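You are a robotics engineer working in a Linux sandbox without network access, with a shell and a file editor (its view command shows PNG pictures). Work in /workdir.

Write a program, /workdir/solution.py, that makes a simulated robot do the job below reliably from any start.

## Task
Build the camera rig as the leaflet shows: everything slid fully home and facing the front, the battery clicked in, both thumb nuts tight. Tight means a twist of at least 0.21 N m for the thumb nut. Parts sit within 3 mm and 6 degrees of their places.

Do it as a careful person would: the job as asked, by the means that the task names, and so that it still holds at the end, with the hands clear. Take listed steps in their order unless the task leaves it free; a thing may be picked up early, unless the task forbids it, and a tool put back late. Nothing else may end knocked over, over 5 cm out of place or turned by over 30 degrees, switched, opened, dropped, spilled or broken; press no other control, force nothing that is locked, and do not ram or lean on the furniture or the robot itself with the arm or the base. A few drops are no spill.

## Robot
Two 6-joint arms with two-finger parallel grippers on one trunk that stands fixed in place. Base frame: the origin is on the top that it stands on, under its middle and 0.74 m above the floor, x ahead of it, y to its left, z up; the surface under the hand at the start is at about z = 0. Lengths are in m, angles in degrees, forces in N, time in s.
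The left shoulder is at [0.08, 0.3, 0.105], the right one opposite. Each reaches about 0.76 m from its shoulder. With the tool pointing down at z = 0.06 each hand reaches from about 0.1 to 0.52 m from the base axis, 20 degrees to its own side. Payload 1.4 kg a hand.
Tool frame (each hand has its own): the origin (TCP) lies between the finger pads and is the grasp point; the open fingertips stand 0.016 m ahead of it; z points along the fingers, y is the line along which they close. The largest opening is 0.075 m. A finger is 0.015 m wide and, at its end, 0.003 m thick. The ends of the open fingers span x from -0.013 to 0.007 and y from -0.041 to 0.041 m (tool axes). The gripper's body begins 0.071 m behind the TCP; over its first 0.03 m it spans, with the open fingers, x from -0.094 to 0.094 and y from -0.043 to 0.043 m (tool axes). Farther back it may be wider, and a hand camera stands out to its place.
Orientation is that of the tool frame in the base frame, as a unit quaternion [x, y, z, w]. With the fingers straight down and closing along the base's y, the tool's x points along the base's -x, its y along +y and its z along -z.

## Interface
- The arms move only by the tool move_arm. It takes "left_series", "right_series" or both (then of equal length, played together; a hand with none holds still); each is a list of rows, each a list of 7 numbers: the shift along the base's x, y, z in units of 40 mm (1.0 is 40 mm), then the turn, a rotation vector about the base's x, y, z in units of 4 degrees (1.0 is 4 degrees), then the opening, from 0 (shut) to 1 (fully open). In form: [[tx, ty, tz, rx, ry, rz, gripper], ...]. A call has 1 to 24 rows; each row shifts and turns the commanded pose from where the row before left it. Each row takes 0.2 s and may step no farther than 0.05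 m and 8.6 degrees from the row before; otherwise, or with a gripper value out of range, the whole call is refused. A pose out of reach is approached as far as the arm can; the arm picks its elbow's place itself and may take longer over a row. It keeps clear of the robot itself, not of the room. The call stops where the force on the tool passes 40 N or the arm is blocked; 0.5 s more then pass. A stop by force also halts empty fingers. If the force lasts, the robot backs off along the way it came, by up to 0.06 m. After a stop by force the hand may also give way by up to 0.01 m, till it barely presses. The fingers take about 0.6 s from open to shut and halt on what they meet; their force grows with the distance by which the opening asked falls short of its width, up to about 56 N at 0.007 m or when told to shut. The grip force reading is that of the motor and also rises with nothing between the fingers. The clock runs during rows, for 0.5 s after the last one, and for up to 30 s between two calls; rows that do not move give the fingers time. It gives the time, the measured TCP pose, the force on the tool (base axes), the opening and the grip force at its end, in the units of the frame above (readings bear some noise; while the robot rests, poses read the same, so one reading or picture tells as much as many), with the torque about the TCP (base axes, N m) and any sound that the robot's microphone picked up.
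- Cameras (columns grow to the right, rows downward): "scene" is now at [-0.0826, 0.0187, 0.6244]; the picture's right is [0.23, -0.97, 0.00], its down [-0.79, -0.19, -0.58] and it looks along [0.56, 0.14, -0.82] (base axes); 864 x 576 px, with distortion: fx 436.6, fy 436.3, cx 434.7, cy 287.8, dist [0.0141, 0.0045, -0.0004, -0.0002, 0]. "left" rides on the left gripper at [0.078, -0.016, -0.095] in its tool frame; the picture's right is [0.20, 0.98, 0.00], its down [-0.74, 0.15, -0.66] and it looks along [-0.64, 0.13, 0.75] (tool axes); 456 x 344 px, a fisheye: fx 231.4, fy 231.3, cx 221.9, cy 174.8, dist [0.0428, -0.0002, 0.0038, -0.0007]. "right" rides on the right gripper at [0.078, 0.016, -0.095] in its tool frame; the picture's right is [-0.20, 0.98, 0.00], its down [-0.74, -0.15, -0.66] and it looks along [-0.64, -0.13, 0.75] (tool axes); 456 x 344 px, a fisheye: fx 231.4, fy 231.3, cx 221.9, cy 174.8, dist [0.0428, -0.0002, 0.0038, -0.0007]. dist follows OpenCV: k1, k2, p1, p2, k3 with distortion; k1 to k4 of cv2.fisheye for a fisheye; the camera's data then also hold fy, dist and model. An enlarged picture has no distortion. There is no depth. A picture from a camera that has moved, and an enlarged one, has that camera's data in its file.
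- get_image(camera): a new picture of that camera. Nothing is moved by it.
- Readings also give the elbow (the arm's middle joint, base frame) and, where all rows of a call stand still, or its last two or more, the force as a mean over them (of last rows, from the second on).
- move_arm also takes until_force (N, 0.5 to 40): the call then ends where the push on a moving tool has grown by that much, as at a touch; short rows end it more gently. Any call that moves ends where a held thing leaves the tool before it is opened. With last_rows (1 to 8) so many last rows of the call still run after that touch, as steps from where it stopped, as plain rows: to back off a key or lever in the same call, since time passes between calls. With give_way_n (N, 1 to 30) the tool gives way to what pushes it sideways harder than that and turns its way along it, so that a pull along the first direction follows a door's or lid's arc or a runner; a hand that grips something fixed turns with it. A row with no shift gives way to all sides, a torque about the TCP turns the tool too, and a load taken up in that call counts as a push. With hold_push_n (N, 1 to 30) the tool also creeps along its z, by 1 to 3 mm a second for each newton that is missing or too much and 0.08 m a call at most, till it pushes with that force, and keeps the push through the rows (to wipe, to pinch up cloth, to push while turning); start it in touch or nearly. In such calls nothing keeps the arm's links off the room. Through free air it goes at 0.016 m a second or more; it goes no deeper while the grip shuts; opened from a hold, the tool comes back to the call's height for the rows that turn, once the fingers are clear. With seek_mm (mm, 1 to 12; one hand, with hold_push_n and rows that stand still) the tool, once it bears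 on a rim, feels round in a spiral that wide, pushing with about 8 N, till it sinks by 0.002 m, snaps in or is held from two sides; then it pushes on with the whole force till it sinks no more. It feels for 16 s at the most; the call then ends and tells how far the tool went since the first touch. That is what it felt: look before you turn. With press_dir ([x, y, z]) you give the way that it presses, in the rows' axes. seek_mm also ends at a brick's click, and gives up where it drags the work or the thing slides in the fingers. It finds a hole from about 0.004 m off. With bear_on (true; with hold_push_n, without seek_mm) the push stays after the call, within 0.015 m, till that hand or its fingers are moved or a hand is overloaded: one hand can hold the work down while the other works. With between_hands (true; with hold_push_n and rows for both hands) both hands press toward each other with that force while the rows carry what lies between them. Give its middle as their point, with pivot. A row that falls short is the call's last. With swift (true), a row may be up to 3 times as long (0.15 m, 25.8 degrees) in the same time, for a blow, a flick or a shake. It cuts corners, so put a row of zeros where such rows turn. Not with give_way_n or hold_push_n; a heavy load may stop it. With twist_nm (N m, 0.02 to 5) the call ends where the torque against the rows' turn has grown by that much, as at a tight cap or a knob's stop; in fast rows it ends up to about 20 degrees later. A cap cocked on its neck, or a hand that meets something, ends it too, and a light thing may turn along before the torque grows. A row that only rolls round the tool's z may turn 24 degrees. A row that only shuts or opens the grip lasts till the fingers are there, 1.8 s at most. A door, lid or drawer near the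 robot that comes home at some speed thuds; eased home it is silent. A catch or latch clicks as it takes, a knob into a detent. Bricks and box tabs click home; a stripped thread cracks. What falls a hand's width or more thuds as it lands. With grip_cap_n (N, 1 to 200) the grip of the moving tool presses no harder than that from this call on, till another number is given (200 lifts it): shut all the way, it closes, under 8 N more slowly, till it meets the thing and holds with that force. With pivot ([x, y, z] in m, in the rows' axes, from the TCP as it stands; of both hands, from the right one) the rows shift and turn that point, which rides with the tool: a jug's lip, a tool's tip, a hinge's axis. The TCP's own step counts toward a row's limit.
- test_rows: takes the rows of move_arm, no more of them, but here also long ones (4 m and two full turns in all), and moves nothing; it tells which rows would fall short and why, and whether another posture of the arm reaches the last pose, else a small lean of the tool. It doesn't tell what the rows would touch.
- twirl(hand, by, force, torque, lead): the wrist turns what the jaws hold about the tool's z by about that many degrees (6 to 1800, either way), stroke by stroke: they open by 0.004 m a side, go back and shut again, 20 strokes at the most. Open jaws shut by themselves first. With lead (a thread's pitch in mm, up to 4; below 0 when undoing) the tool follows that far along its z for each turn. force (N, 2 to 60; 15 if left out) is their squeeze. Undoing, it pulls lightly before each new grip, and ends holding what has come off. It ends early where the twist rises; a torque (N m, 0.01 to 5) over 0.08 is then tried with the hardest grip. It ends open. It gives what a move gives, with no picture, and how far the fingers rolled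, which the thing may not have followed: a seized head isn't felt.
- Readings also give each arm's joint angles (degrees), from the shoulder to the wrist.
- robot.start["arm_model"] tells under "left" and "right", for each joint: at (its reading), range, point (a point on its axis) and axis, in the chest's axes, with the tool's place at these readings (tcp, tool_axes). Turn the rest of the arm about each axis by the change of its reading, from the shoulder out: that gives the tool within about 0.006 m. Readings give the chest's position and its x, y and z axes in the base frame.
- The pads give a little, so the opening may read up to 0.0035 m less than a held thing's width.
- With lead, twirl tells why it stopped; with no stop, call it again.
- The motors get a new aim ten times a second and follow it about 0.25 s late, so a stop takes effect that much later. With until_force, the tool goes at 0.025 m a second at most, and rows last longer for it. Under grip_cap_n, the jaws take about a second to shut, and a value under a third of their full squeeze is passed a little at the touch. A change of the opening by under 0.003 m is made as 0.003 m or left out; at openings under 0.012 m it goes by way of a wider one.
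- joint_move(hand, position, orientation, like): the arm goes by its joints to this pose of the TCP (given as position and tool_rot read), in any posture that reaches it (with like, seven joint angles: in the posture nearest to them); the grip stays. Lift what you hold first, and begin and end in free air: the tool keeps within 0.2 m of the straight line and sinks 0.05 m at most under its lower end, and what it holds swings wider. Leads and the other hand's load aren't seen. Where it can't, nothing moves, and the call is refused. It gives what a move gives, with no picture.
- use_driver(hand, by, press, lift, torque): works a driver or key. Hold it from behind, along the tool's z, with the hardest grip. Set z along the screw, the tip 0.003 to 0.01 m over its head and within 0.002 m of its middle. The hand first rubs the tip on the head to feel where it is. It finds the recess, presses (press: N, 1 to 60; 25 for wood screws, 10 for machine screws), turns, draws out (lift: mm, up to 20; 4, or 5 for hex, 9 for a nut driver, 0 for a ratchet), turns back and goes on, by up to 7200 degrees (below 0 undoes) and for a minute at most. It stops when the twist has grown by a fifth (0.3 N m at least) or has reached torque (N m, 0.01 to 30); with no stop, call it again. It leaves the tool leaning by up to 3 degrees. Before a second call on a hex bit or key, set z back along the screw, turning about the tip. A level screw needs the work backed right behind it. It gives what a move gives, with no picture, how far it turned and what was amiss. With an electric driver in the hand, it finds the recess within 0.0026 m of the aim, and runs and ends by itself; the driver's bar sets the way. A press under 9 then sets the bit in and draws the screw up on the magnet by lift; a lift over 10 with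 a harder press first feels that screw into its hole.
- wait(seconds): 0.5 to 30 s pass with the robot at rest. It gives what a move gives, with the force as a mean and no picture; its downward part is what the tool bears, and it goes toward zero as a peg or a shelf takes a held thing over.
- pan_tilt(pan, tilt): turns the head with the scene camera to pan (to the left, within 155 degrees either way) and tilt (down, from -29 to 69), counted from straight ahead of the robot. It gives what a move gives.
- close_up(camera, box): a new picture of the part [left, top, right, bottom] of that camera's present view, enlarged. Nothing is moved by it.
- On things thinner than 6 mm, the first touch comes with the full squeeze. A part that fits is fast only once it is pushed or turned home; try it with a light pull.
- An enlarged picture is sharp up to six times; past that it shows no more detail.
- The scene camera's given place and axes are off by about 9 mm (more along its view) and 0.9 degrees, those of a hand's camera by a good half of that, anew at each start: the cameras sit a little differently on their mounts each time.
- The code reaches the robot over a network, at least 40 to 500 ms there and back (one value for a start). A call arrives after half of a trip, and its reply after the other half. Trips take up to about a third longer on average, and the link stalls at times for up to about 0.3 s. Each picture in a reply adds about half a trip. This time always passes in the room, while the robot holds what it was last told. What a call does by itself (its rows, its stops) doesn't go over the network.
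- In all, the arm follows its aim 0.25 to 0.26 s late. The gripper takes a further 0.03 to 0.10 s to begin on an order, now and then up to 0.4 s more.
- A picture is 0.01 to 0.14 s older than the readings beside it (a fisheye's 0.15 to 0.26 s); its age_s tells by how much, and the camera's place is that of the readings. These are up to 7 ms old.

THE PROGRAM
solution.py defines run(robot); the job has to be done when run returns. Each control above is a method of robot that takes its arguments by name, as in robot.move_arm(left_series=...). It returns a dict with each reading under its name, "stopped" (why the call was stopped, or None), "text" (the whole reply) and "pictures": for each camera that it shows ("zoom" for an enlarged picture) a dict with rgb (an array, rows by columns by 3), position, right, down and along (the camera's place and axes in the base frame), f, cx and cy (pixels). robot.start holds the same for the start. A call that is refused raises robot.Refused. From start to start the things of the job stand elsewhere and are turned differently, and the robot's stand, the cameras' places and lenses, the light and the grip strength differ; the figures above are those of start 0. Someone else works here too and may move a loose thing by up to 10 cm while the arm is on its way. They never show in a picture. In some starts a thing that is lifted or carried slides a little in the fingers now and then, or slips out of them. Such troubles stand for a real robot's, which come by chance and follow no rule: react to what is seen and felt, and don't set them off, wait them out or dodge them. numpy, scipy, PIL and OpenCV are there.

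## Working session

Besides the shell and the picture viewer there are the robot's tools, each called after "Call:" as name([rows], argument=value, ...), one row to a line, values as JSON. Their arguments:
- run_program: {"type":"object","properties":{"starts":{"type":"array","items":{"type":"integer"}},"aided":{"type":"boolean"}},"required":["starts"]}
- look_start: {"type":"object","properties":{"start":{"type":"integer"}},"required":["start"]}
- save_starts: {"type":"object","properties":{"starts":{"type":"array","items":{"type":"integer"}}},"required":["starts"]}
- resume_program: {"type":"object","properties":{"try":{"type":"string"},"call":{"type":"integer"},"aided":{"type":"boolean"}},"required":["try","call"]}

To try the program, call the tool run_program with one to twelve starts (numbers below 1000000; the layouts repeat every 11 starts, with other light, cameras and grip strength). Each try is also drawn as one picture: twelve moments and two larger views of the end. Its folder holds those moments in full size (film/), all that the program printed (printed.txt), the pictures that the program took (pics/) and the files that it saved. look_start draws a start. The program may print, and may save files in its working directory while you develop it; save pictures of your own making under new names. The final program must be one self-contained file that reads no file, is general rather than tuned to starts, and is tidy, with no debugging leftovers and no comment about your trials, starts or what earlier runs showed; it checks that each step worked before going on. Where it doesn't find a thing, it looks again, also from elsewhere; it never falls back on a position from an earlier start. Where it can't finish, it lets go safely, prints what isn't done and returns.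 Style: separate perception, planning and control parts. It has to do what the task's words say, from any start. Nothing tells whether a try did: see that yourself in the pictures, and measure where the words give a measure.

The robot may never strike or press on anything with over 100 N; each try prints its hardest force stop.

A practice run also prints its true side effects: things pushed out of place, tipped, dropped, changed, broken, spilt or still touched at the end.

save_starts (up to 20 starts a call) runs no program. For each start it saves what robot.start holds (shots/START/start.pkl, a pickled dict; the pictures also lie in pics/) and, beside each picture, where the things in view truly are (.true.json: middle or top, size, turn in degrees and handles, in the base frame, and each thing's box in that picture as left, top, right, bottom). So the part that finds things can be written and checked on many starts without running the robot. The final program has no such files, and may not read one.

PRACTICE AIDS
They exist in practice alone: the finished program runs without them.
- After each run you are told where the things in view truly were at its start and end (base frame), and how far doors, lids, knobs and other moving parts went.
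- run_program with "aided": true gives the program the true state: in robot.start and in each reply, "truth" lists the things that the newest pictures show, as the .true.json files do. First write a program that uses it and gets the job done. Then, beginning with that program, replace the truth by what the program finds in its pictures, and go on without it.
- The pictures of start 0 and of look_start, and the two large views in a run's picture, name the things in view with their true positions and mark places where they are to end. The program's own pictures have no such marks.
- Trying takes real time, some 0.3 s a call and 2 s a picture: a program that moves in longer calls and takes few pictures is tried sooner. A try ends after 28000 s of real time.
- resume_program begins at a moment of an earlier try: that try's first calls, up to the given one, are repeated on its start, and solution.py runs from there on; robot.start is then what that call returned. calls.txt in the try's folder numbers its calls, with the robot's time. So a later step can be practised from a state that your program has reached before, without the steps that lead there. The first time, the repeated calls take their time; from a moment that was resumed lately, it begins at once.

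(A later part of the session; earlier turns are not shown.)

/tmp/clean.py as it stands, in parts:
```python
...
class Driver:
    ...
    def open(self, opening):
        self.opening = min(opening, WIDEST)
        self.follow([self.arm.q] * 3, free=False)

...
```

Call:
run_program(starts=[197,198,199,200,201,202,203,204,205,206,207,208])

```text
start 197: the program ran to its end; ended at 1944 s after 1008 calls; force stops 1, the hardest at 40 N; side effects: none; picture: runs/089_start197/film.png
truly, at the start (base frame, m): rig stand middle [0.434, 0.051, 0.082], turned -135.0 degrees; compact camera middle [0.622, 0.208, 0.035], turned 98.0 degrees; lens hood middle [0.594, 0.375, 0.025], turned -90.0 degrees; wooden grip middle [0.669, 0.323, 0.048], turned -17.0 degrees; wooden grip middle [0.13, -0.126, 0.048], turned 172.0 degrees; top bar middle [0.288, 0.246, 0.009], turned -123.0 degrees; camera light middle [0.352, -0.315, 0.03], turned 88.0 degrees; colour filter middle [0.284, -0.068, 0.034], turned -125.0 degrees; shotgun microphone middle [0.29, -0.175, 0.024], turned -71.0 degrees; foam windshield middle [0.151, 0.074, 0.015], turned 152.0 degrees; camera battery middle [0.52, 0.337, 0.008], turned -171.0 degrees; thumb nut middle [0.42, 0.217, 0.008], turned 100.0 degrees; thumb nut middle [0.275, 0.084, 0.008], turned -160.0 degrees; filter holder middle [0.284, -0.068, 0.011], turned -125.0 degrees; rig leaflet middle [0.611, -0.116, 0.273], turned -135.0 degrees
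truly, at the end (base frame, m): rig stand middle [0.434, 0.05, 0.082], turned -135.0 degrees; compact camera middle [0.427, 0.059, 0.075], turned -135.0 degrees; lens hood middle [0.401, 0.085, 0.079], turned -135.0 degrees; wooden grip middle [0.513, 0.12, 0.087], turned -50.0 degrees; wooden grip middle [0.363, -0.027, 0.087], turned 73.0 degrees; top bar middle [0.43, 0.054, 0.144], turned -135.0 degrees; camera light middle [0.47, 0.079, 0.177], turned -136.0 degrees; colour filter middle [0.465, 0.084, 0.195], turned -136.0 degrees; shotgun microphone middle [0.402, 0.018, 0.171], turned -135.0 degrees; foam windshield middle [0.382, 0.038, 0.18], turned -134.0 degrees; camera battery middle [0.419, 0.027, 0.104], turned 45.0 degrees; thumb nut middle [0.513, 0.121, 0.154], turned 158.0 degrees; thumb nut middle [0.363, -0.027, 0.154], turned -150.0 degrees
The rig is built.

start 198: the program ran to its end; ended at 2148 s after 1104 calls; force stops 1, the hardest at 40 N; side effects: none; picture: runs/089_start198/film.png
truly, at the start (base frame, m): rig stand middle [0.434, 0.018, 0.082], turned -137.0 degrees; compact camera middle [0.584, 0.206, 0.035], turned 171.0 degrees; lens hood middle [0.675, 0.124, 0.025], turned -105.0 degrees; wooden grip middle [0.452, 0.317, 0.048], turned -145.0 degrees; wooden grip middle [0.341, -0.185, 0.048], turned -126.0 degrees; top bar middle [0.207, 0.221, 0.009], turned -118.0 degrees; camera light middle [0.25, -0.198, 0.03], turned 55.0 degrees; colour filter middle [0.278, 0.066, 0.034], turned -164.0 degrees; shotgun microphone middle [0.19, -0.059, 0.024], turned 45.0 degrees; foam windshield middle [0.115, 0.043, 0.015], turned 119.0 degrees; camera battery middle [0.435, 0.208, 0.022], turned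 -126.0 degrees; thumb nut middle [0.359, 0.131, 0.008], turned -115.0 degrees; thumb nut middle [0.284, -0.093, 0.008], turned 44.0 degrees; filter holder middle [0.278, 0.066, 0.011], turned -164.0 degrees; rig leaflet middle [0.575, -0.151, 0.273], turned -135.0 degrees
truly, at the end (base frame, m): rig stand middle [0.433, 0.019, 0.082], turned -138.0 degrees; compact camera middle [0.425, 0.028, 0.075], turned -138.0 degrees; lens hood middle [0.401, 0.055, 0.079], turned -138.0 degrees; wooden grip middle [0.514, 0.085, 0.087], turned -168.0 degrees; wooden grip middle [0.358, -0.056, 0.087], turned -89.0 degrees; top bar middle [0.428, 0.022, 0.144], turned -138.0 degrees; camera light middle [0.469, 0.045, 0.177], turned -137.0 degrees; colour filter middle [0.464, 0.051, 0.195], turned -137.0 degrees; shotgun microphone middle [0.398, -0.012, 0.171], turned -139.0 degrees; foam windshield middle [0.38, 0.01, 0.18], turned -139.0 degrees; camera battery middle [0.415, -0.003, 0.104], turned -138.0 degrees; thumb nut middle [0.514, 0.086, 0.154], turned -50.0 degrees; thumb nut middle [0.358, -0.055, 0.154], turned -32.0 degrees
Setback: the light has slipped.
The rig is built.

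start 199: the program ran to its end; ended at 2073 s after 1043 calls; force stops 0; side effects: none; picture: runs/089_start199/film.png
truly, at the start (base frame, m): rig stand middle [0.434, 0.107, 0.082], turned -89.0 degrees; compact camera middle [0.443, 0.304, 0.035], turned -90.0 degrees; lens hood middle [0.281, 0.376, 0.025], turned -179.0 degrees; wooden grip middle [0.364, 0.281, 0.048], turned 25.0 degrees; wooden grip middle [0.341, -0.148, 0.048], turned 138.0 degrees; top bar middle [0.178, 0.175, 0.009], turned 81.0 degrees; camera light middle [0.272, 0.057, 0.03], turned 13.0 degrees; colour filter middle [0.482, -0.116, 0.034], turned -58.0 degrees; shotgun microphone middle [0.647, -0.177, 0.024], turned 125.0 degrees; foam windshield middle [0.257, -0.21, 0.015], turned -166.0 degrees; camera battery middle [0.283, 0.26, 0.008], turned -106.0 degrees; thumb nut middle [0.309, 0.121, 0.008], turned 74.0 degrees; thumb nut middle [0.281, -0.037, 0.008], turned -3.0 degrees; filter holder middle [0.482, -0.116, 0.011], turned -58.0 degrees; rig leaflet middle [0.664, 0.1, 0.273], turned -90.0 degrees
truly, at the end (base frame, m): rig stand middle [0.434, 0.107, 0.082], turned -89.0 degrees; compact camera middle [0.422, 0.107, 0.075], turned -89.0 degrees; lens hood middle [0.386, 0.107, 0.079], turned -89.0 degrees; wooden grip middle [0.437, 0.212, 0.087], turned 93.0 degrees; wooden grip middle [0.441, 0.003, 0.087], turned -159.0 degrees; top bar middle [0.427, 0.108, 0.144], turned -89.0 degrees; camera light middle [0.435, 0.153, 0.177], turned -87.0 degrees; colour filter middle [0.427, 0.153, 0.195], turned -87.0 degrees; shotgun microphone middle [0.433, 0.062, 0.171], turned -88.0 degrees; foam windshield middle [0.405, 0.062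, 0.18], turned -88.0 degrees; camera battery middle [0.439, 0.08, 0.104], turned 91.0 degrees; thumb nut middle [0.436, 0.212, 0.154], turned 109.0 degrees; thumb nut middle [0.441, 0.002, 0.154], turned -16.0 degrees
Setback: the right grip sticks on its way.
The rig is built.

start 200: the program ran to its end; ended at 1977 s after 985 calls; force stops 1, the hardest at 40 N; side effects: none; picture: runs/089_start200/film.png
truly, at the start (base frame, m): rig stand middle [0.484, 0.168, 0.082], turned -136.0 degrees; compact camera middle [0.674, 0.258, 0.035], turned -133.0 degrees; lens hood middle [0.695, 0.393, 0.025], turned -16.0 degrees; wooden grip middle [0.749, 0.328, 0.048], turned 103.0 degrees; wooden grip middle [0.354, -0.066, 0.048], turned 129.0 degrees; top bar middle [0.357, 0.458, 0.009], turned 8.0 degrees; camera light middle [0.322, -0.178, 0.03], turned 55.0 degrees; colour filter middle [0.336, 0.025, 0.034], turned -167.0 degrees; shotgun microphone middle [0.26, 0.101, 0.024], turned 151.0 degrees; foam windshield middle [0.205, -0.097, 0.015], turned -175.0 degrees; camera battery middle [0.581, 0.338, 0.008], turned 73.0 degrees; thumb nut middle [0.465, 0.344, 0.008], turned -112.0 degrees; thumb nut middle [0.384, 0.261, 0.008], turned -61.0 degrees; filter holder middle [0.336, 0.024, 0.011], turned -167.0 degrees; rig leaflet middle [0.646, -0.01, 0.273], turned -135.0 degrees
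truly, at the end (base frame, m): rig stand middle [0.483, 0.168, 0.082], turned -137.0 degrees; compact camera middle [0.475, 0.177, 0.075], turned -137.0 degrees; lens hood middle [0.45, 0.203, 0.079], turned -137.0 degrees; wooden grip middle [0.563, 0.237, 0.087], turned 62.0 degrees; wooden grip middle [0.409, 0.092, 0.087], turned 161.0 degrees; top bar middle [0.479, 0.173, 0.144], turned -137.0 degrees; camera light middle [0.519, 0.197, 0.177], turned -137.0 degrees; colour filter middle [0.513, 0.202, 0.195], turned -137.0 degrees; shotgun microphone middle [0.449, 0.138, 0.171], turned -138.0 degrees; foam windshield middle [0.43, 0.16, 0.18], turned -138.0 degrees; camera battery middle [0.466, 0.145, 0.104], turned 43.0 degrees; thumb nut middle [0.563, 0.237, 0.154], turned -114.0 degrees; thumb nut middle [0.41, 0.092, 0.154], turned -87.0 degrees
The rig is built.

start 201: the program ran to its end; ended at 1998 s after 1002 calls; force stops 0; side effects: none; picture: runs/089_start201/film.png
truly, at the start (base frame, m): rig stand middle [0.455, 0.049, 0.082], turned -136.0 degrees; compact camera middle [0.61, 0.232, 0.035], turned -101.0 degrees; lens hood middle [0.729, 0.278, 0.025], turned -5.0 degrees; wooden grip middle [0.819, 0.283, 0.048], turned 62.0 degrees; wooden grip middle [0.272, -0.206, 0.048], turned 15.0 degrees; top bar middle [0.356, 0.287, 0.009], turned 74.0 degrees; camera light middle [0.177, -0.149, 0.03], turned 114.0 degrees; colour filter middle [0.231, -0.03, 0.034], turned -109.0 degrees; shotgun microphone middle [0.232, 0.108, 0.024], turned 37.0 degrees; foam windshield middle [0.135, -0.009, 0.015], turned 165.0 degrees; camera battery middle [0.483, 0.233, 0.022], turned -111.0 degrees; thumb nut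 middle [0.429, 0.18, 0.008], turned -147.0 degrees; thumb nut middle [0.296, 0.044, 0.008], turned 104.0 degrees; filter holder middle [0.231, -0.03, 0.011], turned -109.0 degrees; rig leaflet middle [0.611, -0.116, 0.273], turned -135.0 degrees
truly, at the end (base frame, m): rig stand middle [0.455, 0.049, 0.082], turned -136.0 degrees; compact camera middle [0.447, 0.058, 0.075], turned -137.0 degrees; lens hood middle [0.422, 0.084, 0.079], turned -137.0 degrees; wooden grip middle [0.534, 0.119, 0.087], turned 73.0 degrees; wooden grip middle [0.383, -0.027, 0.087], turned -76.0 degrees; top bar middle [0.452, 0.053, 0.144], turned -136.0 degrees; camera light middle [0.492, 0.078, 0.177], turned -137.0 degrees; colour filter middle [0.487, 0.083, 0.195], turned -137.0 degrees; shotgun microphone middle [0.423, 0.018, 0.171], turned -136.0 degrees; foam windshield middle [0.403, 0.039, 0.18], turned -136.0 degrees; camera battery middle [0.438, 0.026, 0.104], turned -137.0 degrees; thumb nut middle [0.534, 0.118, 0.154], turned 155.0 degrees; thumb nut middle [0.383, -0.027, 0.154], turned 134.0 degrees
Setback: no grasp takes the grip to its seat.
Setback: the fingers do not get to the grip.
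The rig is built.

start 202: the program ran to its end; ended at 2233 s after 1043 calls; force stops 0; side effects: none; picture: runs/089_start202/film.png
truly, at the start (base frame, m): rig stand middle [0.432, 0.2, 0.082], turned -134.0 degrees; compact camera middle [0.617, 0.34, 0.035], turned -119.0 degrees; lens hood middle [0.425, 0.496, 0.025], turned 114.0 degrees; wooden grip middle [0.736, 0.306, 0.048], turned -111.0 degrees; wooden grip middle [0.176, 0.167, 0.048], turned 128.0 degrees; top bar middle [0.24, 0.41, 0.009], turned -180.0 degrees; camera light middle [0.239, -0.104, 0.03], turned 117.0 degrees; colour filter middle [0.255, 0.081, 0.034], turned -149.0 degrees; shotgun microphone middle [0.379, -0.191, 0.024], turned -177.0 degrees; foam windshield middle [0.198, 0.001, 0.015], turned 136.0 degrees; camera battery middle [0.491, 0.397, 0.008], turned 104.0 degrees; thumb nut middle [0.363, 0.296, 0.008], turned -140.0 degrees; thumb nut middle [0.277, 0.192, 0.008], turned -134.0 degrees; rig leaflet middle [0.611, 0.026, 0.273], turned -135.0 degrees; filter holder middle [0.255, 0.081, 0.011], turned -149.0 degrees
truly, at the end (base frame, m): rig stand middle [0.431, 0.2, 0.082], turned -135.0 degrees; compact camera middle [0.423, 0.209, 0.075], turned -135.0 degrees; lens hood middle [0.397, 0.234, 0.079], turned -135.0 degrees; wooden grip middle [0.509, 0.271, 0.087], turned -130.0 degrees; wooden grip middle [0.361, 0.122, 0.087], turned 73.0 degrees; top bar middle [0.427, 0.204, 0.144], turned -135.0 degrees; camera light middle [0.466, 0.229, 0.177], turned -135.0 degrees; colour filter middle [0.46, 0.234, 0.195], turned -135.0 degrees; shotgun microphone middle [0.399, 0.168, 0.171], turned -135.0 degrees; foam windshield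 middle [0.379, 0.188, 0.18], turned 45.0 degrees; camera battery middle [0.415, 0.177, 0.104], turned 45.0 degrees; thumb nut middle [0.508, 0.272, 0.154], turned 145.0 degrees; thumb nut middle [0.361, 0.122, 0.154], turned 86.0 degrees
The rig is built.

start 203: the program ran to its end; ended at 2051 s after 1044 calls; force stops 0; side effects: none; picture: runs/089_start203/film.png
truly, at the start (base frame, m): rig stand middle [0.428, 0.302, 0.082], turned -88.0 degrees; compact camera middle [0.453, 0.545, 0.035], turned -3.0 degrees; lens hood middle [0.278, 0.607, 0.025], turned -20.0 degrees; wooden grip middle [0.181, 0.18, 0.048], turned 27.0 degrees; top bar middle [0.202, 0.373, 0.009], turned -82.0 degrees; camera light middle [0.465, 0.039, 0.03], turned 14.0 degrees; colour filter middle [0.382, 0.075, 0.034], turned -85.0 degrees; shotgun microphone middle [0.317, 0.048, 0.024], turned 13.0 degrees; foam windshield middle [0.483, -0.107, 0.015], turned 158.0 degrees; camera battery middle [0.356, 0.533, 0.008], turned 6.0 degrees; thumb nut middle [0.411, 0.463, 0.008], turned -126.0 degrees; thumb nut middle [0.292, 0.268, 0.008], turned 46.0 degrees; filter holder middle [0.382, 0.075, 0.011], turned -85.0 degrees
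truly, at the end (base frame, m): rig stand middle [0.427, 0.302, 0.082], turned -88.0 degrees; compact camera middle [0.415, 0.302, 0.075], turned -88.0 degrees; lens hood middle [0.379, 0.301, 0.079], turned -88.0 degrees; wooden grip middle [0.435, 0.198, 0.087], turned -60.0 degrees; wooden grip middle [0.428, 0.407, 0.087], turned 14.0 degrees; top bar middle [0.421, 0.302, 0.144], turned -88.0 degrees; camera light middle [0.429, 0.348, 0.177], turned -87.0 degrees; colour filter middle [0.422, 0.348, 0.195], turned -87.0 degrees; shotgun microphone middle [0.427, 0.257, 0.171], turned -87.0 degrees; foam windshield middle [0.398, 0.255, 0.18], turned -87.0 degrees; camera battery middle [0.433, 0.275, 0.104], turned 92.0 degrees; thumb nut middle [0.429, 0.407, 0.154], turned -151.0 degrees; thumb nut middle [0.435, 0.197, 0.154], turned -88.0 degrees
Setback: the bar has slipped.
The rig is built.

start 204: the program ran to its end; ended at 2108 s after 1052 calls; force stops 1, the hardest at 40 N; side effects: none; picture: runs/089_start204/film.png
truly, at the start (base frame, m): rig stand middle [0.407, 0.159, 0.082], turned -135.0 degrees; compact camera middle [0.553, 0.317, 0.035], turned -166.0 degrees; lens hood middle [0.528, 0.456, 0.025], turned 108.0 degrees; wooden grip middle [0.693, 0.392, 0.048], turned 50.0 degrees; wooden grip middle [0.16, -0.058, 0.048], turned 81.0 degrees; top bar middle [0.268, 0.426, 0.009], turned -127.0 degrees; camera light middle [0.09, -0.102, 0.03], turned -56.0 degrees; colour filter middle [0.243, 0.019, 0.034], turned -123.0 degrees; shotgun microphone middle [0.264, -0.097, 0.024], turned -170.0 degrees; foam windshield middle [0.105, 0.153, 0.015], turned -17.0 degrees; camera battery middle [0.422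, 0.411, 0.008], turned 123.0 degrees; thumb nut middle [0.343, 0.273, 0.008], turned -114.0 degrees; thumb nut middle [0.245, 0.145, 0.008], turned -112.0 degrees; filter holder middle [0.243, 0.019, 0.011], turned -123.0 degrees; rig leaflet middle [0.575, -0.01, 0.273], turned -135.0 degrees
truly, at the end (base frame, m): rig stand middle [0.406, 0.16, 0.082], turned -136.0 degrees; compact camera middle [0.397, 0.168, 0.075], turned -136.0 degrees; lens hood middle [0.372, 0.193, 0.079], turned -136.0 degrees; wooden grip middle [0.485, 0.23, 0.087], turned -50.0 degrees; wooden grip middle [0.334, 0.083, 0.087], turned 94.0 degrees; top bar middle [0.402, 0.165, 0.144], turned -135.0 degrees; camera light middle [0.441, 0.19, 0.177], turned -136.0 degrees; colour filter middle [0.437, 0.195, 0.195], turned -136.0 degrees; shotgun microphone middle [0.373, 0.129, 0.171], turned -136.0 degrees; foam windshield middle [0.354, 0.15, 0.18], turned 44.0 degrees; camera battery middle [0.389, 0.136, 0.104], turned 44.0 degrees; thumb nut middle [0.484, 0.23, 0.154], turned -94.0 degrees; thumb nut middle [0.334, 0.083, 0.154], turned 66.0 degrees
The rig is built.

start 205: the program ran to its end; ended at 1865 s after 1054 calls; force stops 0; side effects: none; picture: runs/089_start205/film.png
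truly, at the start (base frame, m): rig stand middle [0.537, 0.11, 0.082], turned -142.0 degrees; compact camera middle [0.647, 0.291, 0.035], turned -131.0 degrees; lens hood middle [0.745, 0.374, 0.025], turned 4.0 degrees; wooden grip middle [0.626, 0.391, 0.048], turned -84.0 degrees; wooden grip middle [0.371, -0.278, 0.048], turned 128.0 degrees; top bar middle [0.341, 0.271, 0.009], turned 31.0 degrees; camera light middle [0.129, -0.133, 0.03], turned 24.0 degrees; colour filter middle [0.369, -0.058, 0.034], turned -116.0 degrees; shotgun microphone middle [0.271, -0.132, 0.024], turned -129.0 degrees; foam windshield middle [0.21, 0.102, 0.015], turned -19.0 degrees; camera battery middle [0.558, 0.358, 0.008], turned -6.0 degrees; thumb nut middle [0.459, 0.246, 0.008], turned -62.0 degrees; thumb nut middle [0.389, 0.138, 0.008], turned 114.0 degrees; filter holder middle [0.369, -0.058, 0.011], turned -116.0 degrees; rig leaflet middle [0.681, -0.045, 0.273], turned -135.0 degrees
truly, at the end (base frame, m): rig stand middle [0.537, 0.111, 0.082], turned -142.0 degrees; compact camera middle [0.53, 0.121, 0.075], turned -142.0 degrees; lens hood middle [0.508, 0.149, 0.079], turned -142.0 degrees; wooden grip middle [0.622, 0.172, 0.087], turned -140.0 degrees; wooden grip middle [0.456, 0.042, 0.087], turned 55.0 degrees; top bar middle [0.533, 0.116, 0.144], turned -142.0 degrees; camera light middle [0.574, 0.136, 0.177], turned -142.0 degrees; colour filter middle [0.569, 0.141, 0.195], turned -142.0 degrees; shotgun microphone middle [0.501, 0.085, 0.171], turned -144.0 degrees; foam windshield middle [0.484, 0.107, 0.18], turned -143.0 degrees; camera battery middle [0.518, 0.09, 0.104], turned 38.0 degrees; thumb nut middle [0.457, 0.042, 0.154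], turned -43.0 degrees; thumb nut middle [0.623, 0.171, 0.154], turned -7.0 degrees
Setback: a pose is out of the left arm's reach.
Setback: the nut has moved too far in the fingers.
The rig is built.

start 206: the program ran to its end; ended at 2031 s after 977 calls; force stops 0; side effects: none; picture: runs/089_start206/film.png
truly, at the start (base frame, m): rig stand middle [0.446, -0.181, 0.082], turned -40.0 degrees; compact camera middle [0.28, -0.008, 0.035], turned -20.0 degrees; lens hood middle [0.126, 0.071, 0.025], turned -43.0 degrees; wooden grip middle [0.107, -0.121, 0.048], turned 58.0 degrees; wooden grip middle [0.609, -0.248, 0.048], turned -140.0 degrees; top bar middle [0.233, -0.294, 0.009], turned -51.0 degrees; camera light middle [0.717, -0.523, 0.03], turned 125.0 degrees; colour filter middle [0.602, -0.354, 0.034], turned -58.0 degrees; shotgun microphone middle [0.642, -0.46, 0.024], turned -108.0 degrees; foam windshield middle [0.359, -0.436, 0.015], turned 124.0 degrees; camera battery middle [0.229, -0.11, 0.008], turned -20.0 degrees; thumb nut middle [0.324, -0.251, 0.008], turned -9.0 degrees; thumb nut middle [0.423, -0.349, 0.008], turned -30.0 degrees; rig leaflet middle [0.611, -0.029, 0.273], turned -45.0 degrees
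truly, at the end (base frame, m): rig stand middle [0.446, -0.18, 0.082], turned -40.0 degrees; compact camera middle [0.438, -0.19, 0.075], turned -40.0 degrees; lens hood middle [0.415, -0.217, 0.079], turned -40.0 degrees; wooden grip middle [0.368, -0.109, 0.087], turned 40.0 degrees; wooden grip middle [0.529, -0.245, 0.087], turned -145.0 degrees; top bar middle [0.442, -0.186, 0.144], turned -40.0 degrees; camera light middle [0.414, -0.149, 0.177], turned -40.0 degrees; colour filter middle [0.41, -0.155, 0.195], turned -40.0 degrees; shotgun microphone middle [0.479, -0.21, 0.171], turned -41.0 degrees; foam windshield middle [0.461, -0.232, 0.18], turned -41.0 degrees; camera battery middle [0.471, -0.195, 0.104], turned 140.0 degrees; thumb nut middle [0.368, -0.109, 0.154], turned 22.0 degrees; thumb nut middle [0.529, -0.244, 0.154], turned -29.0 degrees
The rig is built.

start 207: the program ran to its end; ended at 1805 s after 925 calls; force stops 0; side effects: none; picture: runs/089_start207/film.png
truly, at the start (base frame, m): rig stand middle [0.397, 0.092, 0.082], turned -133.0 degrees; compact camera middle [0.572, 0.258, 0.035], turned -150.0 degrees; lens hood middle [0.717, 0.306, 0.025], turned -55.0 degrees; wooden grip middle [0.711, 0.232, 0.048], turned 6.0 degrees; wooden grip middle [0.217, -0.159, 0.048], turned 76.0 degrees; top bar middle [0.298, 0.388, 0.009], turned -136.0 degrees; camera light middle [0.116, -0.125, 0.03], turned -169.0 degrees; colour filter middle [0.216, -0.034, 0.034], turned -131.0 degrees; shotgun microphone middle [0.021, -0.186, 0.024], turned 134.0 degrees; foam windshield middle [0.208, 0.216, 0.015], turned -60.0 degrees; camera battery middle [0.351, 0.227, 0.022], turned -129.0 degrees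; thumb nut middle [0.389, 0.302, 0.008], turned -10.0 degrees; thumb nut middle [0.246, 0.135, 0.008], turned -4.0 degrees; filter holder middle [0.216, -0.034, 0.011], turned -131.0 degrees; rig leaflet middle [0.575, -0.08, 0.273], turned -135.0 degrees
truly, at the end (base frame, m): rig stand middle [0.397, 0.092, 0.082], turned -134.0 degrees; compact camera middle [0.389, 0.101, 0.075], turned -134.0 degrees; lens hood middle [0.363, 0.126, 0.079], turned -134.0 degrees; wooden grip middle [0.474, 0.165, 0.087], turned 17.0 degrees; wooden grip middle [0.329, 0.012, 0.087], turned 162.0 degrees; top bar middle [0.393, 0.095, 0.144], turned -134.0 degrees; camera light middle [0.431, 0.122, 0.177], turned -133.0 degrees; colour filter middle [0.427, 0.127, 0.195], turned -133.0 degrees; shotgun microphone middle [0.365, 0.059, 0.171], turned -134.0 degrees; foam windshield middle [0.345, 0.078, 0.18], turned -134.0 degrees; camera battery middle [0.382, 0.069, 0.104], turned -134.0 degrees; thumb nut middle [0.473, 0.165, 0.154], turned -48.0 degrees; thumb nut middle [0.328, 0.013, 0.154], turned -20.0 degrees
The rig is built.

start 208: the program ran to its end; ended at 2033 s after 1024 calls; force stops 0; side effects: none; picture: runs/089_start208/film.png
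truly, at the start (base frame, m): rig stand middle [0.434, 0.051, 0.082], turned -135.0 degrees; compact camera middle [0.622, 0.208, 0.035], turned 98.0 degrees; lens hood middle [0.594, 0.375, 0.025], turned -90.0 degrees; wooden grip middle [0.669, 0.323, 0.048], turned -17.0 degrees; wooden grip middle [0.13, -0.126, 0.048], turned 172.0 degrees; top bar middle [0.288, 0.246, 0.009], turned -123.0 degrees; camera light middle [0.352, -0.315, 0.03], turned 88.0 degrees; colour filter middle [0.284, -0.068, 0.034], turned -125.0 degrees; shotgun microphone middle [0.29, -0.175, 0.024], turned -71.0 degrees; foam windshield middle [0.151, 0.074, 0.015], turned 152.0 degrees; camera battery middle [0.52, 0.337, 0.008], turned -171.0 degrees; thumb nut middle [0.42, 0.217, 0.008], turned 100.0 degrees; thumb nut middle [0.275, 0.084, 0.008], turned -160.0 degrees; filter holder middle [0.284, -0.068, 0.011], turned -125.0 degrees; rig leaflet middle [0.611, -0.116, 0.273], turned -135.0 degrees
truly, at the end (base frame, m): rig stand middle [0.434, 0.05, 0.082], turned -135.0 degrees; compact camera middle [0.426, 0.059, 0.075], turned -135.0 degrees; lens hood middle [0.4, 0.085, 0.079], turned -135.0 degrees; wooden grip middle [0.511, 0.121, 0.087], turned -45.0 degrees; wooden grip middle [0.363, -0.027, 0.087], turned 150.0 degrees; top bar middle [0.43, 0.055, 0.144], turned -135.0 degrees; camera light middle [0.469, 0.08, 0.177], turned -134.0 degrees; colour filter middle [0.463, 0.085, 0.195], turned -134.0 degrees; shotgun microphone middle [0.402, 0.019, 0.171], turned -134.0 degrees; foam windshield middle [0.381, 0.038, 0.18], turned 46.0 degrees; camera battery middle [0.418, 0.027, 0.104], turned 45.0 degrees; thumb nut middle [0.512, 0.121, 0.154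], turned 143.0 degrees; thumb nut middle [0.363, -0.027, 0.154], turned -157.0 degrees
The rig is built.
```

```bash
cd /workdir && cat > dev/judge.py <<'E'
import numpy as np, sys
NOM=dict(cam=(0,-12,75),hood=(0,-48,79),g1=(-105,5,87),g2=(105,5,87),bar=(0,-6,144),light=(-45,4,177),filt=(-45,-3,195),mic=(45,0,171),foam=(45,-28.5,180.5),batt=(28,5,104),n1=(-105,5,154),n2=(105,5,154))
for line in open(sys.argv[1]):
    if not line.strip(): continue
    n,rest=line.split(':'); T=[list(map(float,p.split())) for p in rest.split(';')]
    # the stand's yaw is read to a degree only; the two rods (nuts) refine it
    s=np.array(T[0][:2]); a=np.radians(T[0][3]); 
    d=np.array(T[-1][:2])+np.array(T[4][:2])-np.array(T[-2][:2])-np.array(T[3][:2]) if False else None
    R=np.array([[np.cos(a),np.sin(a)],[-np.sin(a),np.cos(a)]]); out=[]; worst=0; wa=0
    for k,t in zip(NOM,T[1:]):
        p=np.append(R@(np.array(t[:2])-s),t[2]); nom=np.array(NOM[k],float)
        if k in('g1','g2','n1','n2'): nom[0]=105*np.sign(p[0])
        e=np.linalg.norm(p-nom); da=0 if k in('g1','g2','n1','n2') else (t[3]-T[0][3]+90)%180-90 if k in('foam','batt','filt','hood') else (t[3]-T[0][3]+180)%360-180
        out.append(f'{k} {e:.1f}'); worst=max(worst,e); wa=max(wa,abs(da))
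    print(n,f'worst {worst:.1f} mm {wa:.0f} deg |',' '.join(out))
E
cat > dev/e089.txt <<'E'
197:434 50 82 -135;427 59 75 -135;401 85 79 -135;513 120 87 0;363 -27 87 0;430 54 144 -135;470 79 177 -136;465 84 195 -136;402 18 171 -135;382 38 180 -134;419 27 104 45;513 121 154 0;363 -27 154 0
198:433 19 82 -138;425 28 75 -138;401 55 79 -138;514 85 87 0;358 -56 87 0;428 22 144 -138;469 45 177 -137;464 51 195 -137;398 -12 171 -139;380 10 180 -139;415 -3 104 -138;514 86 154 0;358 -55 154 0
199:434 107 82 -89;422 107 75 -89;386 107 79 -89;437 212 87 0;441 3 87 0;427 108 144 -89;435 153 177 -87;427 153 195 -87;433 62 171 -88;405 62 180 -88;439 80 104 91;436 212 154 0;441 2 154 0
200:483 168 82 -137;475 177 75 -137;450 203 79 -137;563 237 87 0;409 92 87 0;479 173 144 -137;519 197 177 -137;513 202 195 -137;449 138 171 -138;430 160 180 -138;466 145 104 43;563 237 154 0;410 92 154 0
201:455 49 82 -136;447 58 75 -137;422 84 79 -137;534 119 87 0;383 -27 87 0;452 53 144 -136;492 78 177 -137;487 83 195 -137;423 18 171 -136;403 39 180 -136;438 26 104 -137;534 118 154 0;383 -27 154 0
202:431 200 82 -135;423 209 75 -135;397 234 79 -135;509 271 87 0;361 122 87 0;427 204 144 -135;466 229 177 -135;460 234 195 -135;399 168 171 -135;379 188 180 45;415 177 104 45;508 272 154 0;361 122 154 0
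203:427 302 82 -88;415 302 75 -88;379 301 79 -88;435 198 87 0;428 407 87 0;421 302 144 -88;429 348 177 -87;422 348 195 -87;427 257 171 -87;398 255 180 -87;433 275 104 92;429 407 154 0;435 197 154 0
204:406 160 82 -136;397 168 75 -136;372 193 79 -136;485 230 87 0;334 83 87 0;402 165 144 -135;441 190 177 -136;437 195 195 -136;373 129 171 -136;354 150 180 44;389 136 104 44;484 230 154 0;334 83 154 0
205:537 111 82 -142;530 121 75 -142;508 149 79 -142;622 172 87 0;456 42 87 0;533 116 144 -142;574 136 177 -142;569 141 195 -142;501 85 171 -144;484 107 180 -143;518 90 104 38;457 42 154 0;623 171 154 0
206:446 -180 82 -40;438 -190 75 -40;415 -217 79 -40;368 -109 87 0;529 -245 87 0;442 -186 144 -40;414 -149 177 -40;410 -155 195 -40;479 -210 171 -41;461 -232 180 -41;471 -195 104 140;368 -109 154 0;529 -244 154 0
207:397 92 82 -134;389 101 75 -134;363 126 79 -134;474 165 87 0;329 12 87 0;393 95 144 -134;431 122 177 -133;427 127 195 -133;365 59 171 -134;345 78 180 -134;382 69 104 -134;473 165 154 0;328 13 154 0
208:434 50 82 -135;426 59 75 -135;400 85 79 -135;511 121 87 0;363 -27 87 0;430 55 144 -135;469 80 177 -134;463 85 195 -134;402 19 171 -134;381 38 180 46;418 27 104 45;512 121 154 0;363 -27 154 0
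E
python3 dev/judge.py dev/e089.txt; ls runs/089_start197 | head; cat runs/089_start197/printed.txt; head -5 runs/089_start197/calls.txt | cut -c1-300
```

```text
197 worst 1.6 mm 1 deg | cam 1.6 hood 1.4 g1 1.4 g2 0.8 bar 0.3 light 1.4 filt 1.3 mic 0.3 foam 0.6 batt 1.3 n1 1.3 n2 0.8
198 worst 1.8 mm 1 deg | cam 0.1 hood 0.3 g1 0.7 g2 1.1 bar 1.8 light 1.1 filt 0.6 mic 1.8 foam 0.7 batt 0.7 n1 0.6 n2 0.3
199 worst 3.4 mm 2 deg | cam 0.2 hood 0.8 g1 0.2 g2 0.9 bar 1.5 light 2.4 filt 3.4 mic 1.8 foam 1.5 batt 1.0 n1 1.2 n2 0.2
200 worst 2.0 mm 1 deg | cam 0.3 hood 0.3 g1 1.1 g2 1.0 bar 0.6 light 1.3 filt 1.4 mic 1.3 foam 2.0 batt 0.3 n1 1.1 n2 0.8
201 worst 2.0 mm 1 deg | cam 0.5 hood 0.6 g1 0.7 g2 0.5 bar 1.2 light 2.0 filt 1.8 mic 0.5 foam 0.9 batt 0.3 n1 0.3 n2 0.5
202 worst 1.5 mm 0 deg | cam 0.7 hood 0.1 g1 0.4 g2 0.7 bar 0.3 light 0.4 filt 0.7 mic 0.3 foam 0.6 batt 0.4 n1 1.5 n2 0.7
203 worst 2.4 mm 1 deg | cam 0.4 hood 0.7 g1 1.0 g2 0.4 bar 0.2 light 1.0 filt 1.2 mic 1.6 foam 2.4 batt 0.8 n1 0.7 n2 0.7
204 worst 1.7 mm 1 deg | cam 0.9 hood 1.7 g1 0.7 g2 0.5 bar 0.7 light 1.6 filt 1.7 mic 0.7 foam 0.9 batt 1.0 n1 1.2 n2 0.5
205 worst 1.8 mm 2 deg | cam 0.7 hood 0.6 g1 0.9 g2 1.4 bar 0.4 light 1.0 filt 1.6 mic 1.8 foam 1.3 batt 0.2 n1 0.5 n2 0.7
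206 worst 1.8 mm 1 deg | cam 0.9 hood 0.3 g1 0.8 g2 1.5 bar 1.4 light 1.0 filt 1.7 mic 1.8 foam 1.8 batt 0.9 n1 0.8 n2 0.7
207 worst 1.7 mm 1 deg | cam 0.9 hood 0.8 g1 1.1 g2 1.7 bar 1.2 light 0.4 filt 1.1 mic 1.0 foam 1.5 batt 1.1 n1 1.1 n2 0.3
208 worst 1.3 mm 1 deg | cam 0.7 hood 1.1 g1 0.8 g2 0.8 bar 0.8 light 1.1 filt 1.3 mic 0.8 foam 1.2 batt 0.4 n1 0.4 n2 0.8
calls.txt
film
film.png
pics
printed.txt
solution.py
The rig is built.
1 0.1 s close_up
2 0.6 s close_up
3 0.9 s close_up
4 1.3 s close_up
5 3.1 s pan_tilt
```

View /workdir/runs/089_start202/film.png

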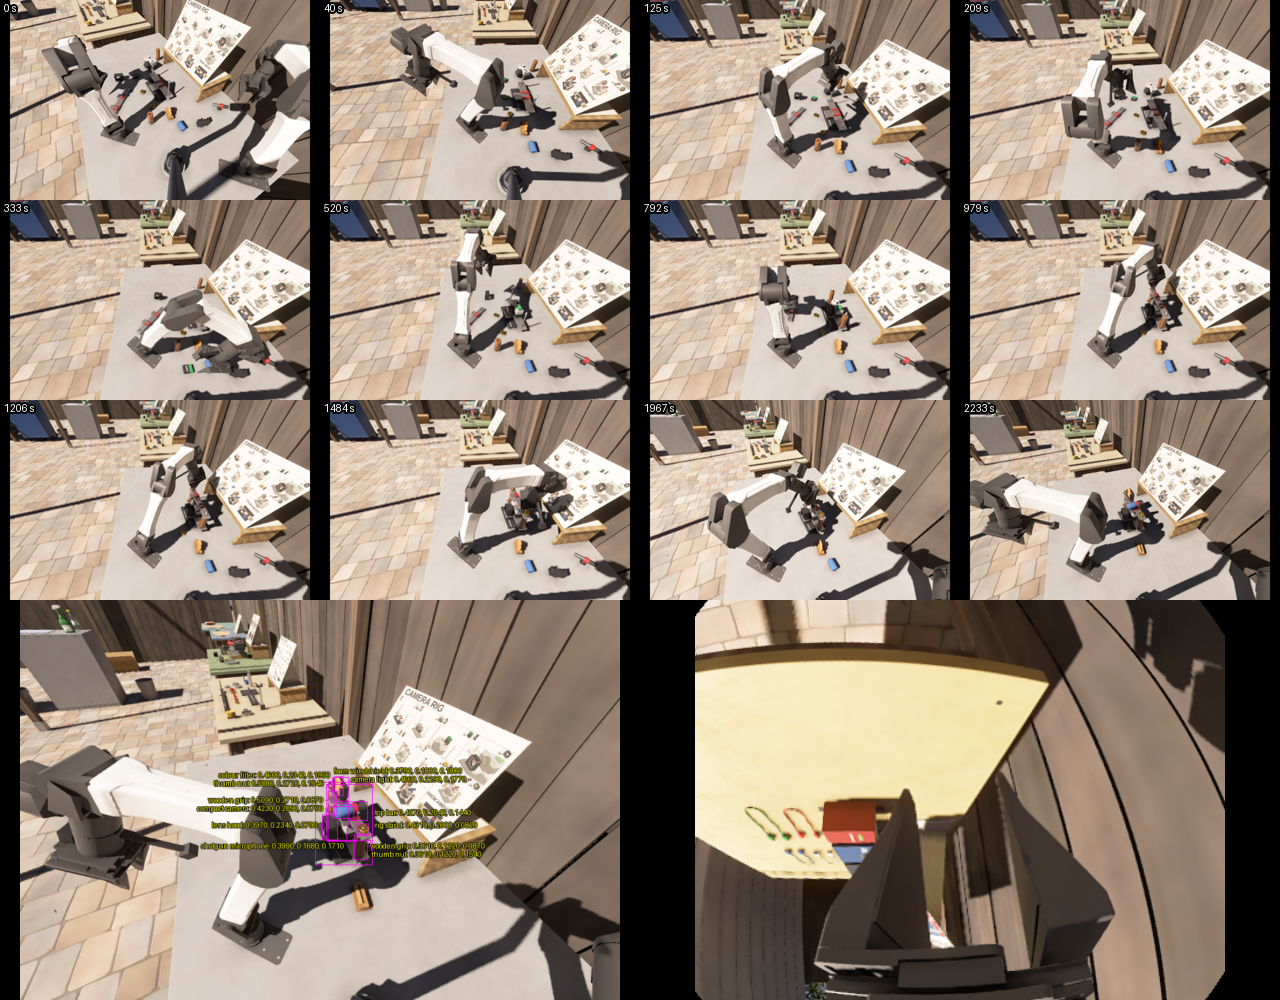

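```bash
cd /workdir && cat > dev/e088.txt <<'E'
191:432 201 82 -134;423 208 75 -134;397 233 79 -134;508 272 87 0;362 122 87 0;427 204 144 -134;466 230 177 -134;460 234 195 -134;400 169 171 -137;380 189 180 -137;416 176 104 46;508 273 154 0;362 121 154 0
192:429 302 82 -88;417 302 75 -88;380 301 79 -88;437 197 87 0;429 407 87 0;423 303 144 -88;431 348 177 -88;424 349 195 -88;430 258 171 -86;401 255 180 -86;435 275 104 92;430 408 154 0;437 198 154 0
193:406 160 82 -135;398 169 75 -136;373 194 79 -136;484 230 87 0;335 82 87 0;402 165 144 -135;440 189 177 -135;435 194 195 -135;373 130 171 -135;354 149 180 -135;389 137 104 44;484 230 154 0;335 82 154 0
194:537 111 82 -142;530 120 75 -142;507 149 79 -142;622 172 87 0;457 42 87 0;534 115 144 -142;575 135 177 -143;571 141 195 -143;502 83 171 -142;484 105 180 -142;518 90 104 38;622 172 154 0;458 42 154 0
195:446 -180 82 -40;438 -190 75 -40;415 -218 79 -40;369 -109 87 0;529 -244 87 0;441 -185 144 -40;414 -148 177 -41;409 -154 195 -41;479 -210 171 -41;461 -232 180 -43;471 -195 104 140;368 -109 154 0;529 -244 154 0
196:397 93 82 -133;388 101 75 -133;362 126 79 -133;472 166 87 0;328 13 87 0;392 97 144 -133;430 123 177 -132;425 128 195 -132;365 61 171 -134;345 81 180 -134;382 69 104 -133;473 166 154 0;328 13 154 0
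E
cat > dev/judge2.py <<'E'
import numpy as np, sys
np.set_printoptions(precision=1,suppress=True,linewidth=200)
NOM=dict(cam=(0,-12,75),hood=(0,-48,79),g1=(-105,5,87),g2=(105,5,87),bar=(0,-6,144),light=(-45,4.1,177),filt=(-45,-3.1,195),mic=(45,0,171),foam=(45,-28,180.5),batt=(27.8,5,104),n1=(-105,5,154),n2=(105,5,154))
E={k:[] for k in NOM}
for f in sys.argv[1:]:
  for line in open(f):
    if not line.strip(): continue
    n,rest=line.split(':'); T=[list(map(float,p.split())) for p in rest.split(';')]
    # fit the stand's frame to the stand itself, the nuts and the grips (all on its rods)
    s=np.array(T[0][:2]); a=np.radians(T[0][3]); R=np.array([[np.cos(a),np.sin(a)],[-np.sin(a),np.cos(a)]])
    P=np.array([T[i][:2] for i in (0,0,3,4,11,12)]); Q=np.array([(0,0)]*2+[(105*np.sign((R@(p-s))[0]),5) for p in P[2:]],float)
    w=np.array([1,1,.3,.3,1,1])[:,None]; pm,qm=(P*w).sum(0)/w.sum(),(Q*w).sum(0)/w.sum()
    H=((P-pm)*w).T@(Q-qm); a=np.arctan2(H[1,0]-H[0,1],H[0,0]+H[1,1]); R=np.array([[np.cos(a),np.sin(a)],[-np.sin(a),np.cos(a)]]); s=pm-R.T@qm
    out=[]
    for k,t in zip(NOM,T[1:]):
        p=np.append(R@(np.array(t[:2])-s),t[2]); nom=np.array(NOM[k],float)
        if k in('g1','g2','n1','n2'): nom[0]=105*np.sign(p[0])
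        E[k].append(p-nom)
        if k in('bar','light','filt','mic','foam'): out.append(f'{k} {(p-nom)[0]:4.1f} {(p-nom)[1]:4.1f}')
    print(n,' | '.join(out), f'| worst {max(np.linalg.norm(v[-1]) for v in E.values()):.1f}')
for k,v in E.items(): print(k,np.mean(v,0),np.std(v,0))
E
python3 dev/judge2.py dev/e089.txt; python3 dev/judge2.py dev/e088.txt
```

```text
197 bar  0.4  0.3 | light -0.6  0.5 | filt -0.6  0.6 | mic  0.6  0.3 | foam  0.8  0.0 | worst 1.2
198 bar  1.5  0.5 | light  0.7  0.9 | filt  0.4  0.3 | mic  1.6 -0.3 | foam  0.2 -0.7 | worst 1.6
199 bar -1.2 -0.8 | light -1.0 -1.8 | filt -1.1 -2.6 | mic -0.0 -1.8 | foam -0.7 -1.8 | worst 2.9
200 bar -0.5 -0.3 | light -1.1 -0.3 | filt -0.1 -0.9 | mic  0.3 -1.5 | foam -1.0 -2.5 | worst 2.8
201 bar -0.5  1.1 | light -1.7  0.7 | filt -1.5  0.9 | mic -0.3  0.2 | foam -0.5 -0.8 | worst 1.8
202 bar  0.1  0.5 | light -0.0  0.7 | filt  0.6  0.1 | mic  0.4 -0.3 | foam  0.2 -0.5 | worst 1.0
203 bar -0.2  0.1 | light -0.9 -0.7 | filt -1.1 -0.5 | mic -0.0 -1.3 | foam  1.1 -2.3 | worst 2.6
204 bar -0.8 -0.2 | light -1.1 -0.9 | filt -1.8 -0.1 | mic  0.1 -0.7 | foam -1.0 -1.0 | worst 1.8
205 bar -0.2 -0.5 | light  0.2 -1.2 | filt  1.0 -1.0 | mic -0.9 -1.7 | foam -1.0 -1.5 | worst 1.9
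206 bar  0.9 -0.7 | light  0.7 -0.5 | filt  1.5 -0.5 | mic -0.3 -1.3 | foam  0.1 -1.7 | worst 1.8
207 bar  0.8  1.1 | light  0.0 -0.1 | filt -0.9  0.8 | mic  1.1 -0.3 | foam  1.2  0.1 | worst 1.4
208 bar -0.5 -0.1 | light -0.8 -0.4 | filt -0.1 -1.0 | mic -0.3 -0.3 | foam  1.2 -0.6 | worst 1.4
cam [-0.4  0.1  0. ] [0.5 0.2 0. ]
hood [-0.4  0.1  0. ] [0.6 0.3 0. ]
g1 [-0.2  0.1  0. ] [0.4 0.6 0. ]
g2 [ 0.2 -0.2  0. ] [0.5 0.5 0. ]
bar [-0.   0.1  0. ] [0.8 0.6 0. ]
light [-0.5 -0.3  0. ] [0.7 0.8 0. ]
filt [-0.3 -0.3  0. ] [1.  0.9 0. ]
mic [ 0.2 -0.7  0. ] [0.7 0.7 0. ]
foam [ 0.1 -1.1 -0.5] [0.8 0.8 0. ]
batt [0. 0. 0.] [0.6 0.4 0. ]
n1 [-0.1 -0.1  0. ] [0.3 0.2 0. ]
n2 [ 0.  -0.1  0. ] [0.2 0.2 0. ]
191 bar  0.9  0.4 | light  0.1  0.3 | filt  1.4  0.4 | mic -0.2 -0.8 | foam -0.7 -1.1 | worst 1.4
192 bar -0.9  0.4 | light -0.6 -0.2 | filt -1.8  0.1 | mic -0.6 -0.2 | foam  1.4 -1.3 | worst 1.9
193 bar -0.9 -0.5 | light  0.3 -0.9 | filt  0.3 -0.8 | mic -0.6 -2.1 | foam -0.5 -1.0 | worst 2.2
194 bar -0.3  1.0 | light  0.2  0.7 | filt -0.4  0.7 | mic -0.3  0.3 | foam  0.2 -0.1 | worst 1.1
195 bar -0.5 -0.7 | light  0.1  0.2 | filt  0.1 -0.4 | mic -0.3 -1.4 | foam  0.1 -1.8 | worst 1.9
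196 bar  0.4 -0.3 | light  0.4 -0.7 | filt  0.2 -0.5 | mic  0.1 -1.2 | foam -0.7 -1.4 | worst 1.7
cam [0.1 0.2 0. ] [0.5 0.4 0. ]
hood [ 0.1 -0.1  0. ] [0.6 0.5 0. ]
g1 [ 0.4 -0.   0. ] [0.2 0.4 0. ]
g2 [ 0.2 -0.4  0. ] [0.2 0.4 0. ]
bar [-0.2  0.   0. ] [0.6 0.6 0. ]
light [ 0.1 -0.1  0. ] [0.3 0.6 0. ]
filt [-0.  -0.1  0. ] [0.9 0.5 0. ]
mic [-0.3 -0.9  0. ] [0.3 0.8 0. ]
foam [-0.1 -1.1 -0.5] [0.7 0.5 0. ]
batt [0.3 0.1 0. ] [0.5 0.6 0. ]
n1 [-0.1 -0.1  0. ] [0.3 0.2 0. ]
n2 [ 0.1 -0.   0. ] [0.4 0.2 0. ]
```

```bash
cd /workdir && ls runs/089_start199/film runs/089_start199/pics | tail -25; tail -60 runs/089_start199/calls.txt | tr '\n' ';'
```

```text
968_zoom.png
971_zoom.json
971_zoom.png
972_left.json
972_left.png
973_zoom.json
973_zoom.png
974_zoom.json
974_zoom.png
976_zoom.json
976_zoom.png
977_zoom.json
977_zoom.png
984_zoom.json
984_zoom.png
987_zoom.json
987_zoom.png
988_zoom.json
988_zoom.png
993_right.json
993_right.png
995_zoom.json
995_zoom.png
997_zoom.json
997_zoom.png
984 1976.8 s close_up;985 1978.7 s move_arm;986 1979.9 s move_arm;987 1981.6 s move_arm;988 1982.7 s move_arm;989 1984.1 s move_arm;990 1985.4 s move_arm;991 1987.1 s move_arm;992 1989.2 s move_arm;993 1989.4 s close_up;994 1989.8 s close_up;995 1990.1 s close_up;996 1990.3 s close_up;997 1997.8 s move_arm;998 2000.6 s move_arm;999 2000.8 s close_up;1000 2001.1 s close_up;1001 2001.4 s close_up;1002 2003.4 s get_image;1003 2004.0 s close_up;1004 2004.5 s close_up;1005 2006.5 s move_arm;1006 2006.7 s close_up;1007 2007.1 s close_up;1008 2009.7 s move_arm;1009 2010.0 s close_up;1010 2010.4 s close_up;1011 2013.2 s move_arm;1012 2015.1 s move_arm;1013 2016.2 s move_arm;1014 2016.4 s close_up;1015 2016.7 s close_up;1016 2018.4 s close_up;1017 2020.2 s move_arm;1018 2021.9 s move_arm;1019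 2023.6 s move_arm;1020 2025.0 s move_arm;1021 2026.1 s move_arm;1022 2026.3 s close_up;1023 2026.6 s close_up;1024 2029.3 s move_arm;1025 2031.4 s move_arm;1026 2031.6 s close_up;1027 2031.8 s close_up;1028 2035.2 s move_arm;1029 2041.0 s move_arm;1030 2046.5 s move_arm;1031 2047.6 s move_arm;1032 2047.7 s close_up;1033 2048.1 s close_up;1034 2048.5 s close_up;1035 2048.9 s close_up;1036 2049.3 s close_up;1037 2049.8 s close_up;1038 2056.3 s move_arm;1039 2061.0 s move_arm;1040 2061.2 s close_up;1041 2061.4 s close_up;1042 2068.4 s move_arm;1043 2073.1 s move_arm;
```

```bash
cd /workdir && for d in runs/088_* runs/087_*; do echo "$d $(awk '/===== (left|right) nut/{printf " | "} /twist/{printf "%s ", $3}' $d/log.txt | awk -F'|' '{for(i=2;i<=NF;i++){n=split($i,a," "); if(n>3) printf "[idle %s, last %s %s %s; n=%d] ", a[1],a[n-2],a[n-1],a[n],n}}') $(grep bear_down $d/log.txt | sed 's/.*\] heard/ heard/; s/^[0-9]* *bear_down.*\] *$/ silent/' | cut -c1-60 | tr '\n' ';')"; done
```

```text
runs/088_start191 [idle 0.05, last 0.25 0.31 0.30; n=31] [idle 0.05, last 0.30 0.52 0.40; n=22]   heard: snap;
runs/088_start192 [idle 0.04, last 0.08 0.52 0.55; n=20] [idle 0.04, last -0.01 0.49 0.47; n=20]   silent; heard: snap;
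runs/088_start193 [idle 0.04, last 0.29 0.32 0.34; n=31] [idle 0.05, last 0.08 0.35 0.60; n=19]   heard: snap;
runs/088_start194 [idle 0.08, last 0.15 0.60 0.50; n=36] [idle 0.08, last 0.05 0.35 0.34; n=23]   silent; heard: snap;
runs/088_start195 [idle 0.08, last 0.09 0.42 0.55; n=19] [idle 0.07, last 0.09 0.45 0.45; n=24]   silent; heard: snap;
runs/088_start196 [idle 0.08, last 0.25 0.49 0.49; n=21] [idle 0.07, last 0.00 0.47 0.52; n=22]   heard: snap;
runs/087_start179 [idle 0.07, last 0.06 0.50 0.51; n=24] [idle 0.07, last 0.14 0.48 0.47; n=21]   silent; heard: snap;
runs/087_start180 [idle 0.05, last 0.19 0.47 0.45; n=22] [idle 0.04, last 0.06 0.32 0.31; n=19]   heard: snap;
runs/087_start181 [idle 0.04, last 0.06 0.53 0.52; n=20] [idle 0.04, last 0.06 0.53 0.48; n=20]   silent; heard: snap;
runs/087_start182 [idle 0.07, last 0.14 0.55 0.55; n=21] [idle 0.05, last 0.08 0.35 0.49; n=19]   silent; heard: snap;
runs/087_start183 [idle 0.11, last 0.29 0.61 0.54; n=36] [idle 0.09, last 0.05 0.35 0.40; n=21]   silent; silent; heard: snap;
runs/087_start184 [idle 0.07, last 0.29 0.40 0.33; n=24] [idle 0.09, last 0.27 0.59 0.42; n=24]   silent; heard: snap;
runs/087_start185 [idle 0.06, last 0.30 0.34 0.35; n=28] [idle 0.11, last 0.34 0.38 0.46; n=25]   silent; heard: snap;
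runs/087_start186 [idle 0.10, last 0.13 0.46 0.51; n=27] [idle 0.05, last 0.06 0.35 0.37; n=20]   silent; silent; heard: snap;
runs/087_start187 [idle 0.09, last 0.12 0.43 0.43; n=27] [idle 0.04, last 0.00 0.38 0.39; n=25]   silent; heard: snap;
runs/087_start188 [idle 0.03, last 0.11 0.50 0.38; n=19] [idle 0.08, last 0.11 0.55 0.54; n=22]   heard: snap;
runs/087_start189 [idle 0.08, last 0.11 0.37 0.45; n=27] [idle 0.05, last 0.07 0.32 0.35; n=20]   silent; heard: snap;
runs/087_start190 [idle 0.08, last 0.27 0.38 0.37; n=34] [idle 0.06, last 0.07 0.33 0.39; n=20]   heard: snap;
```

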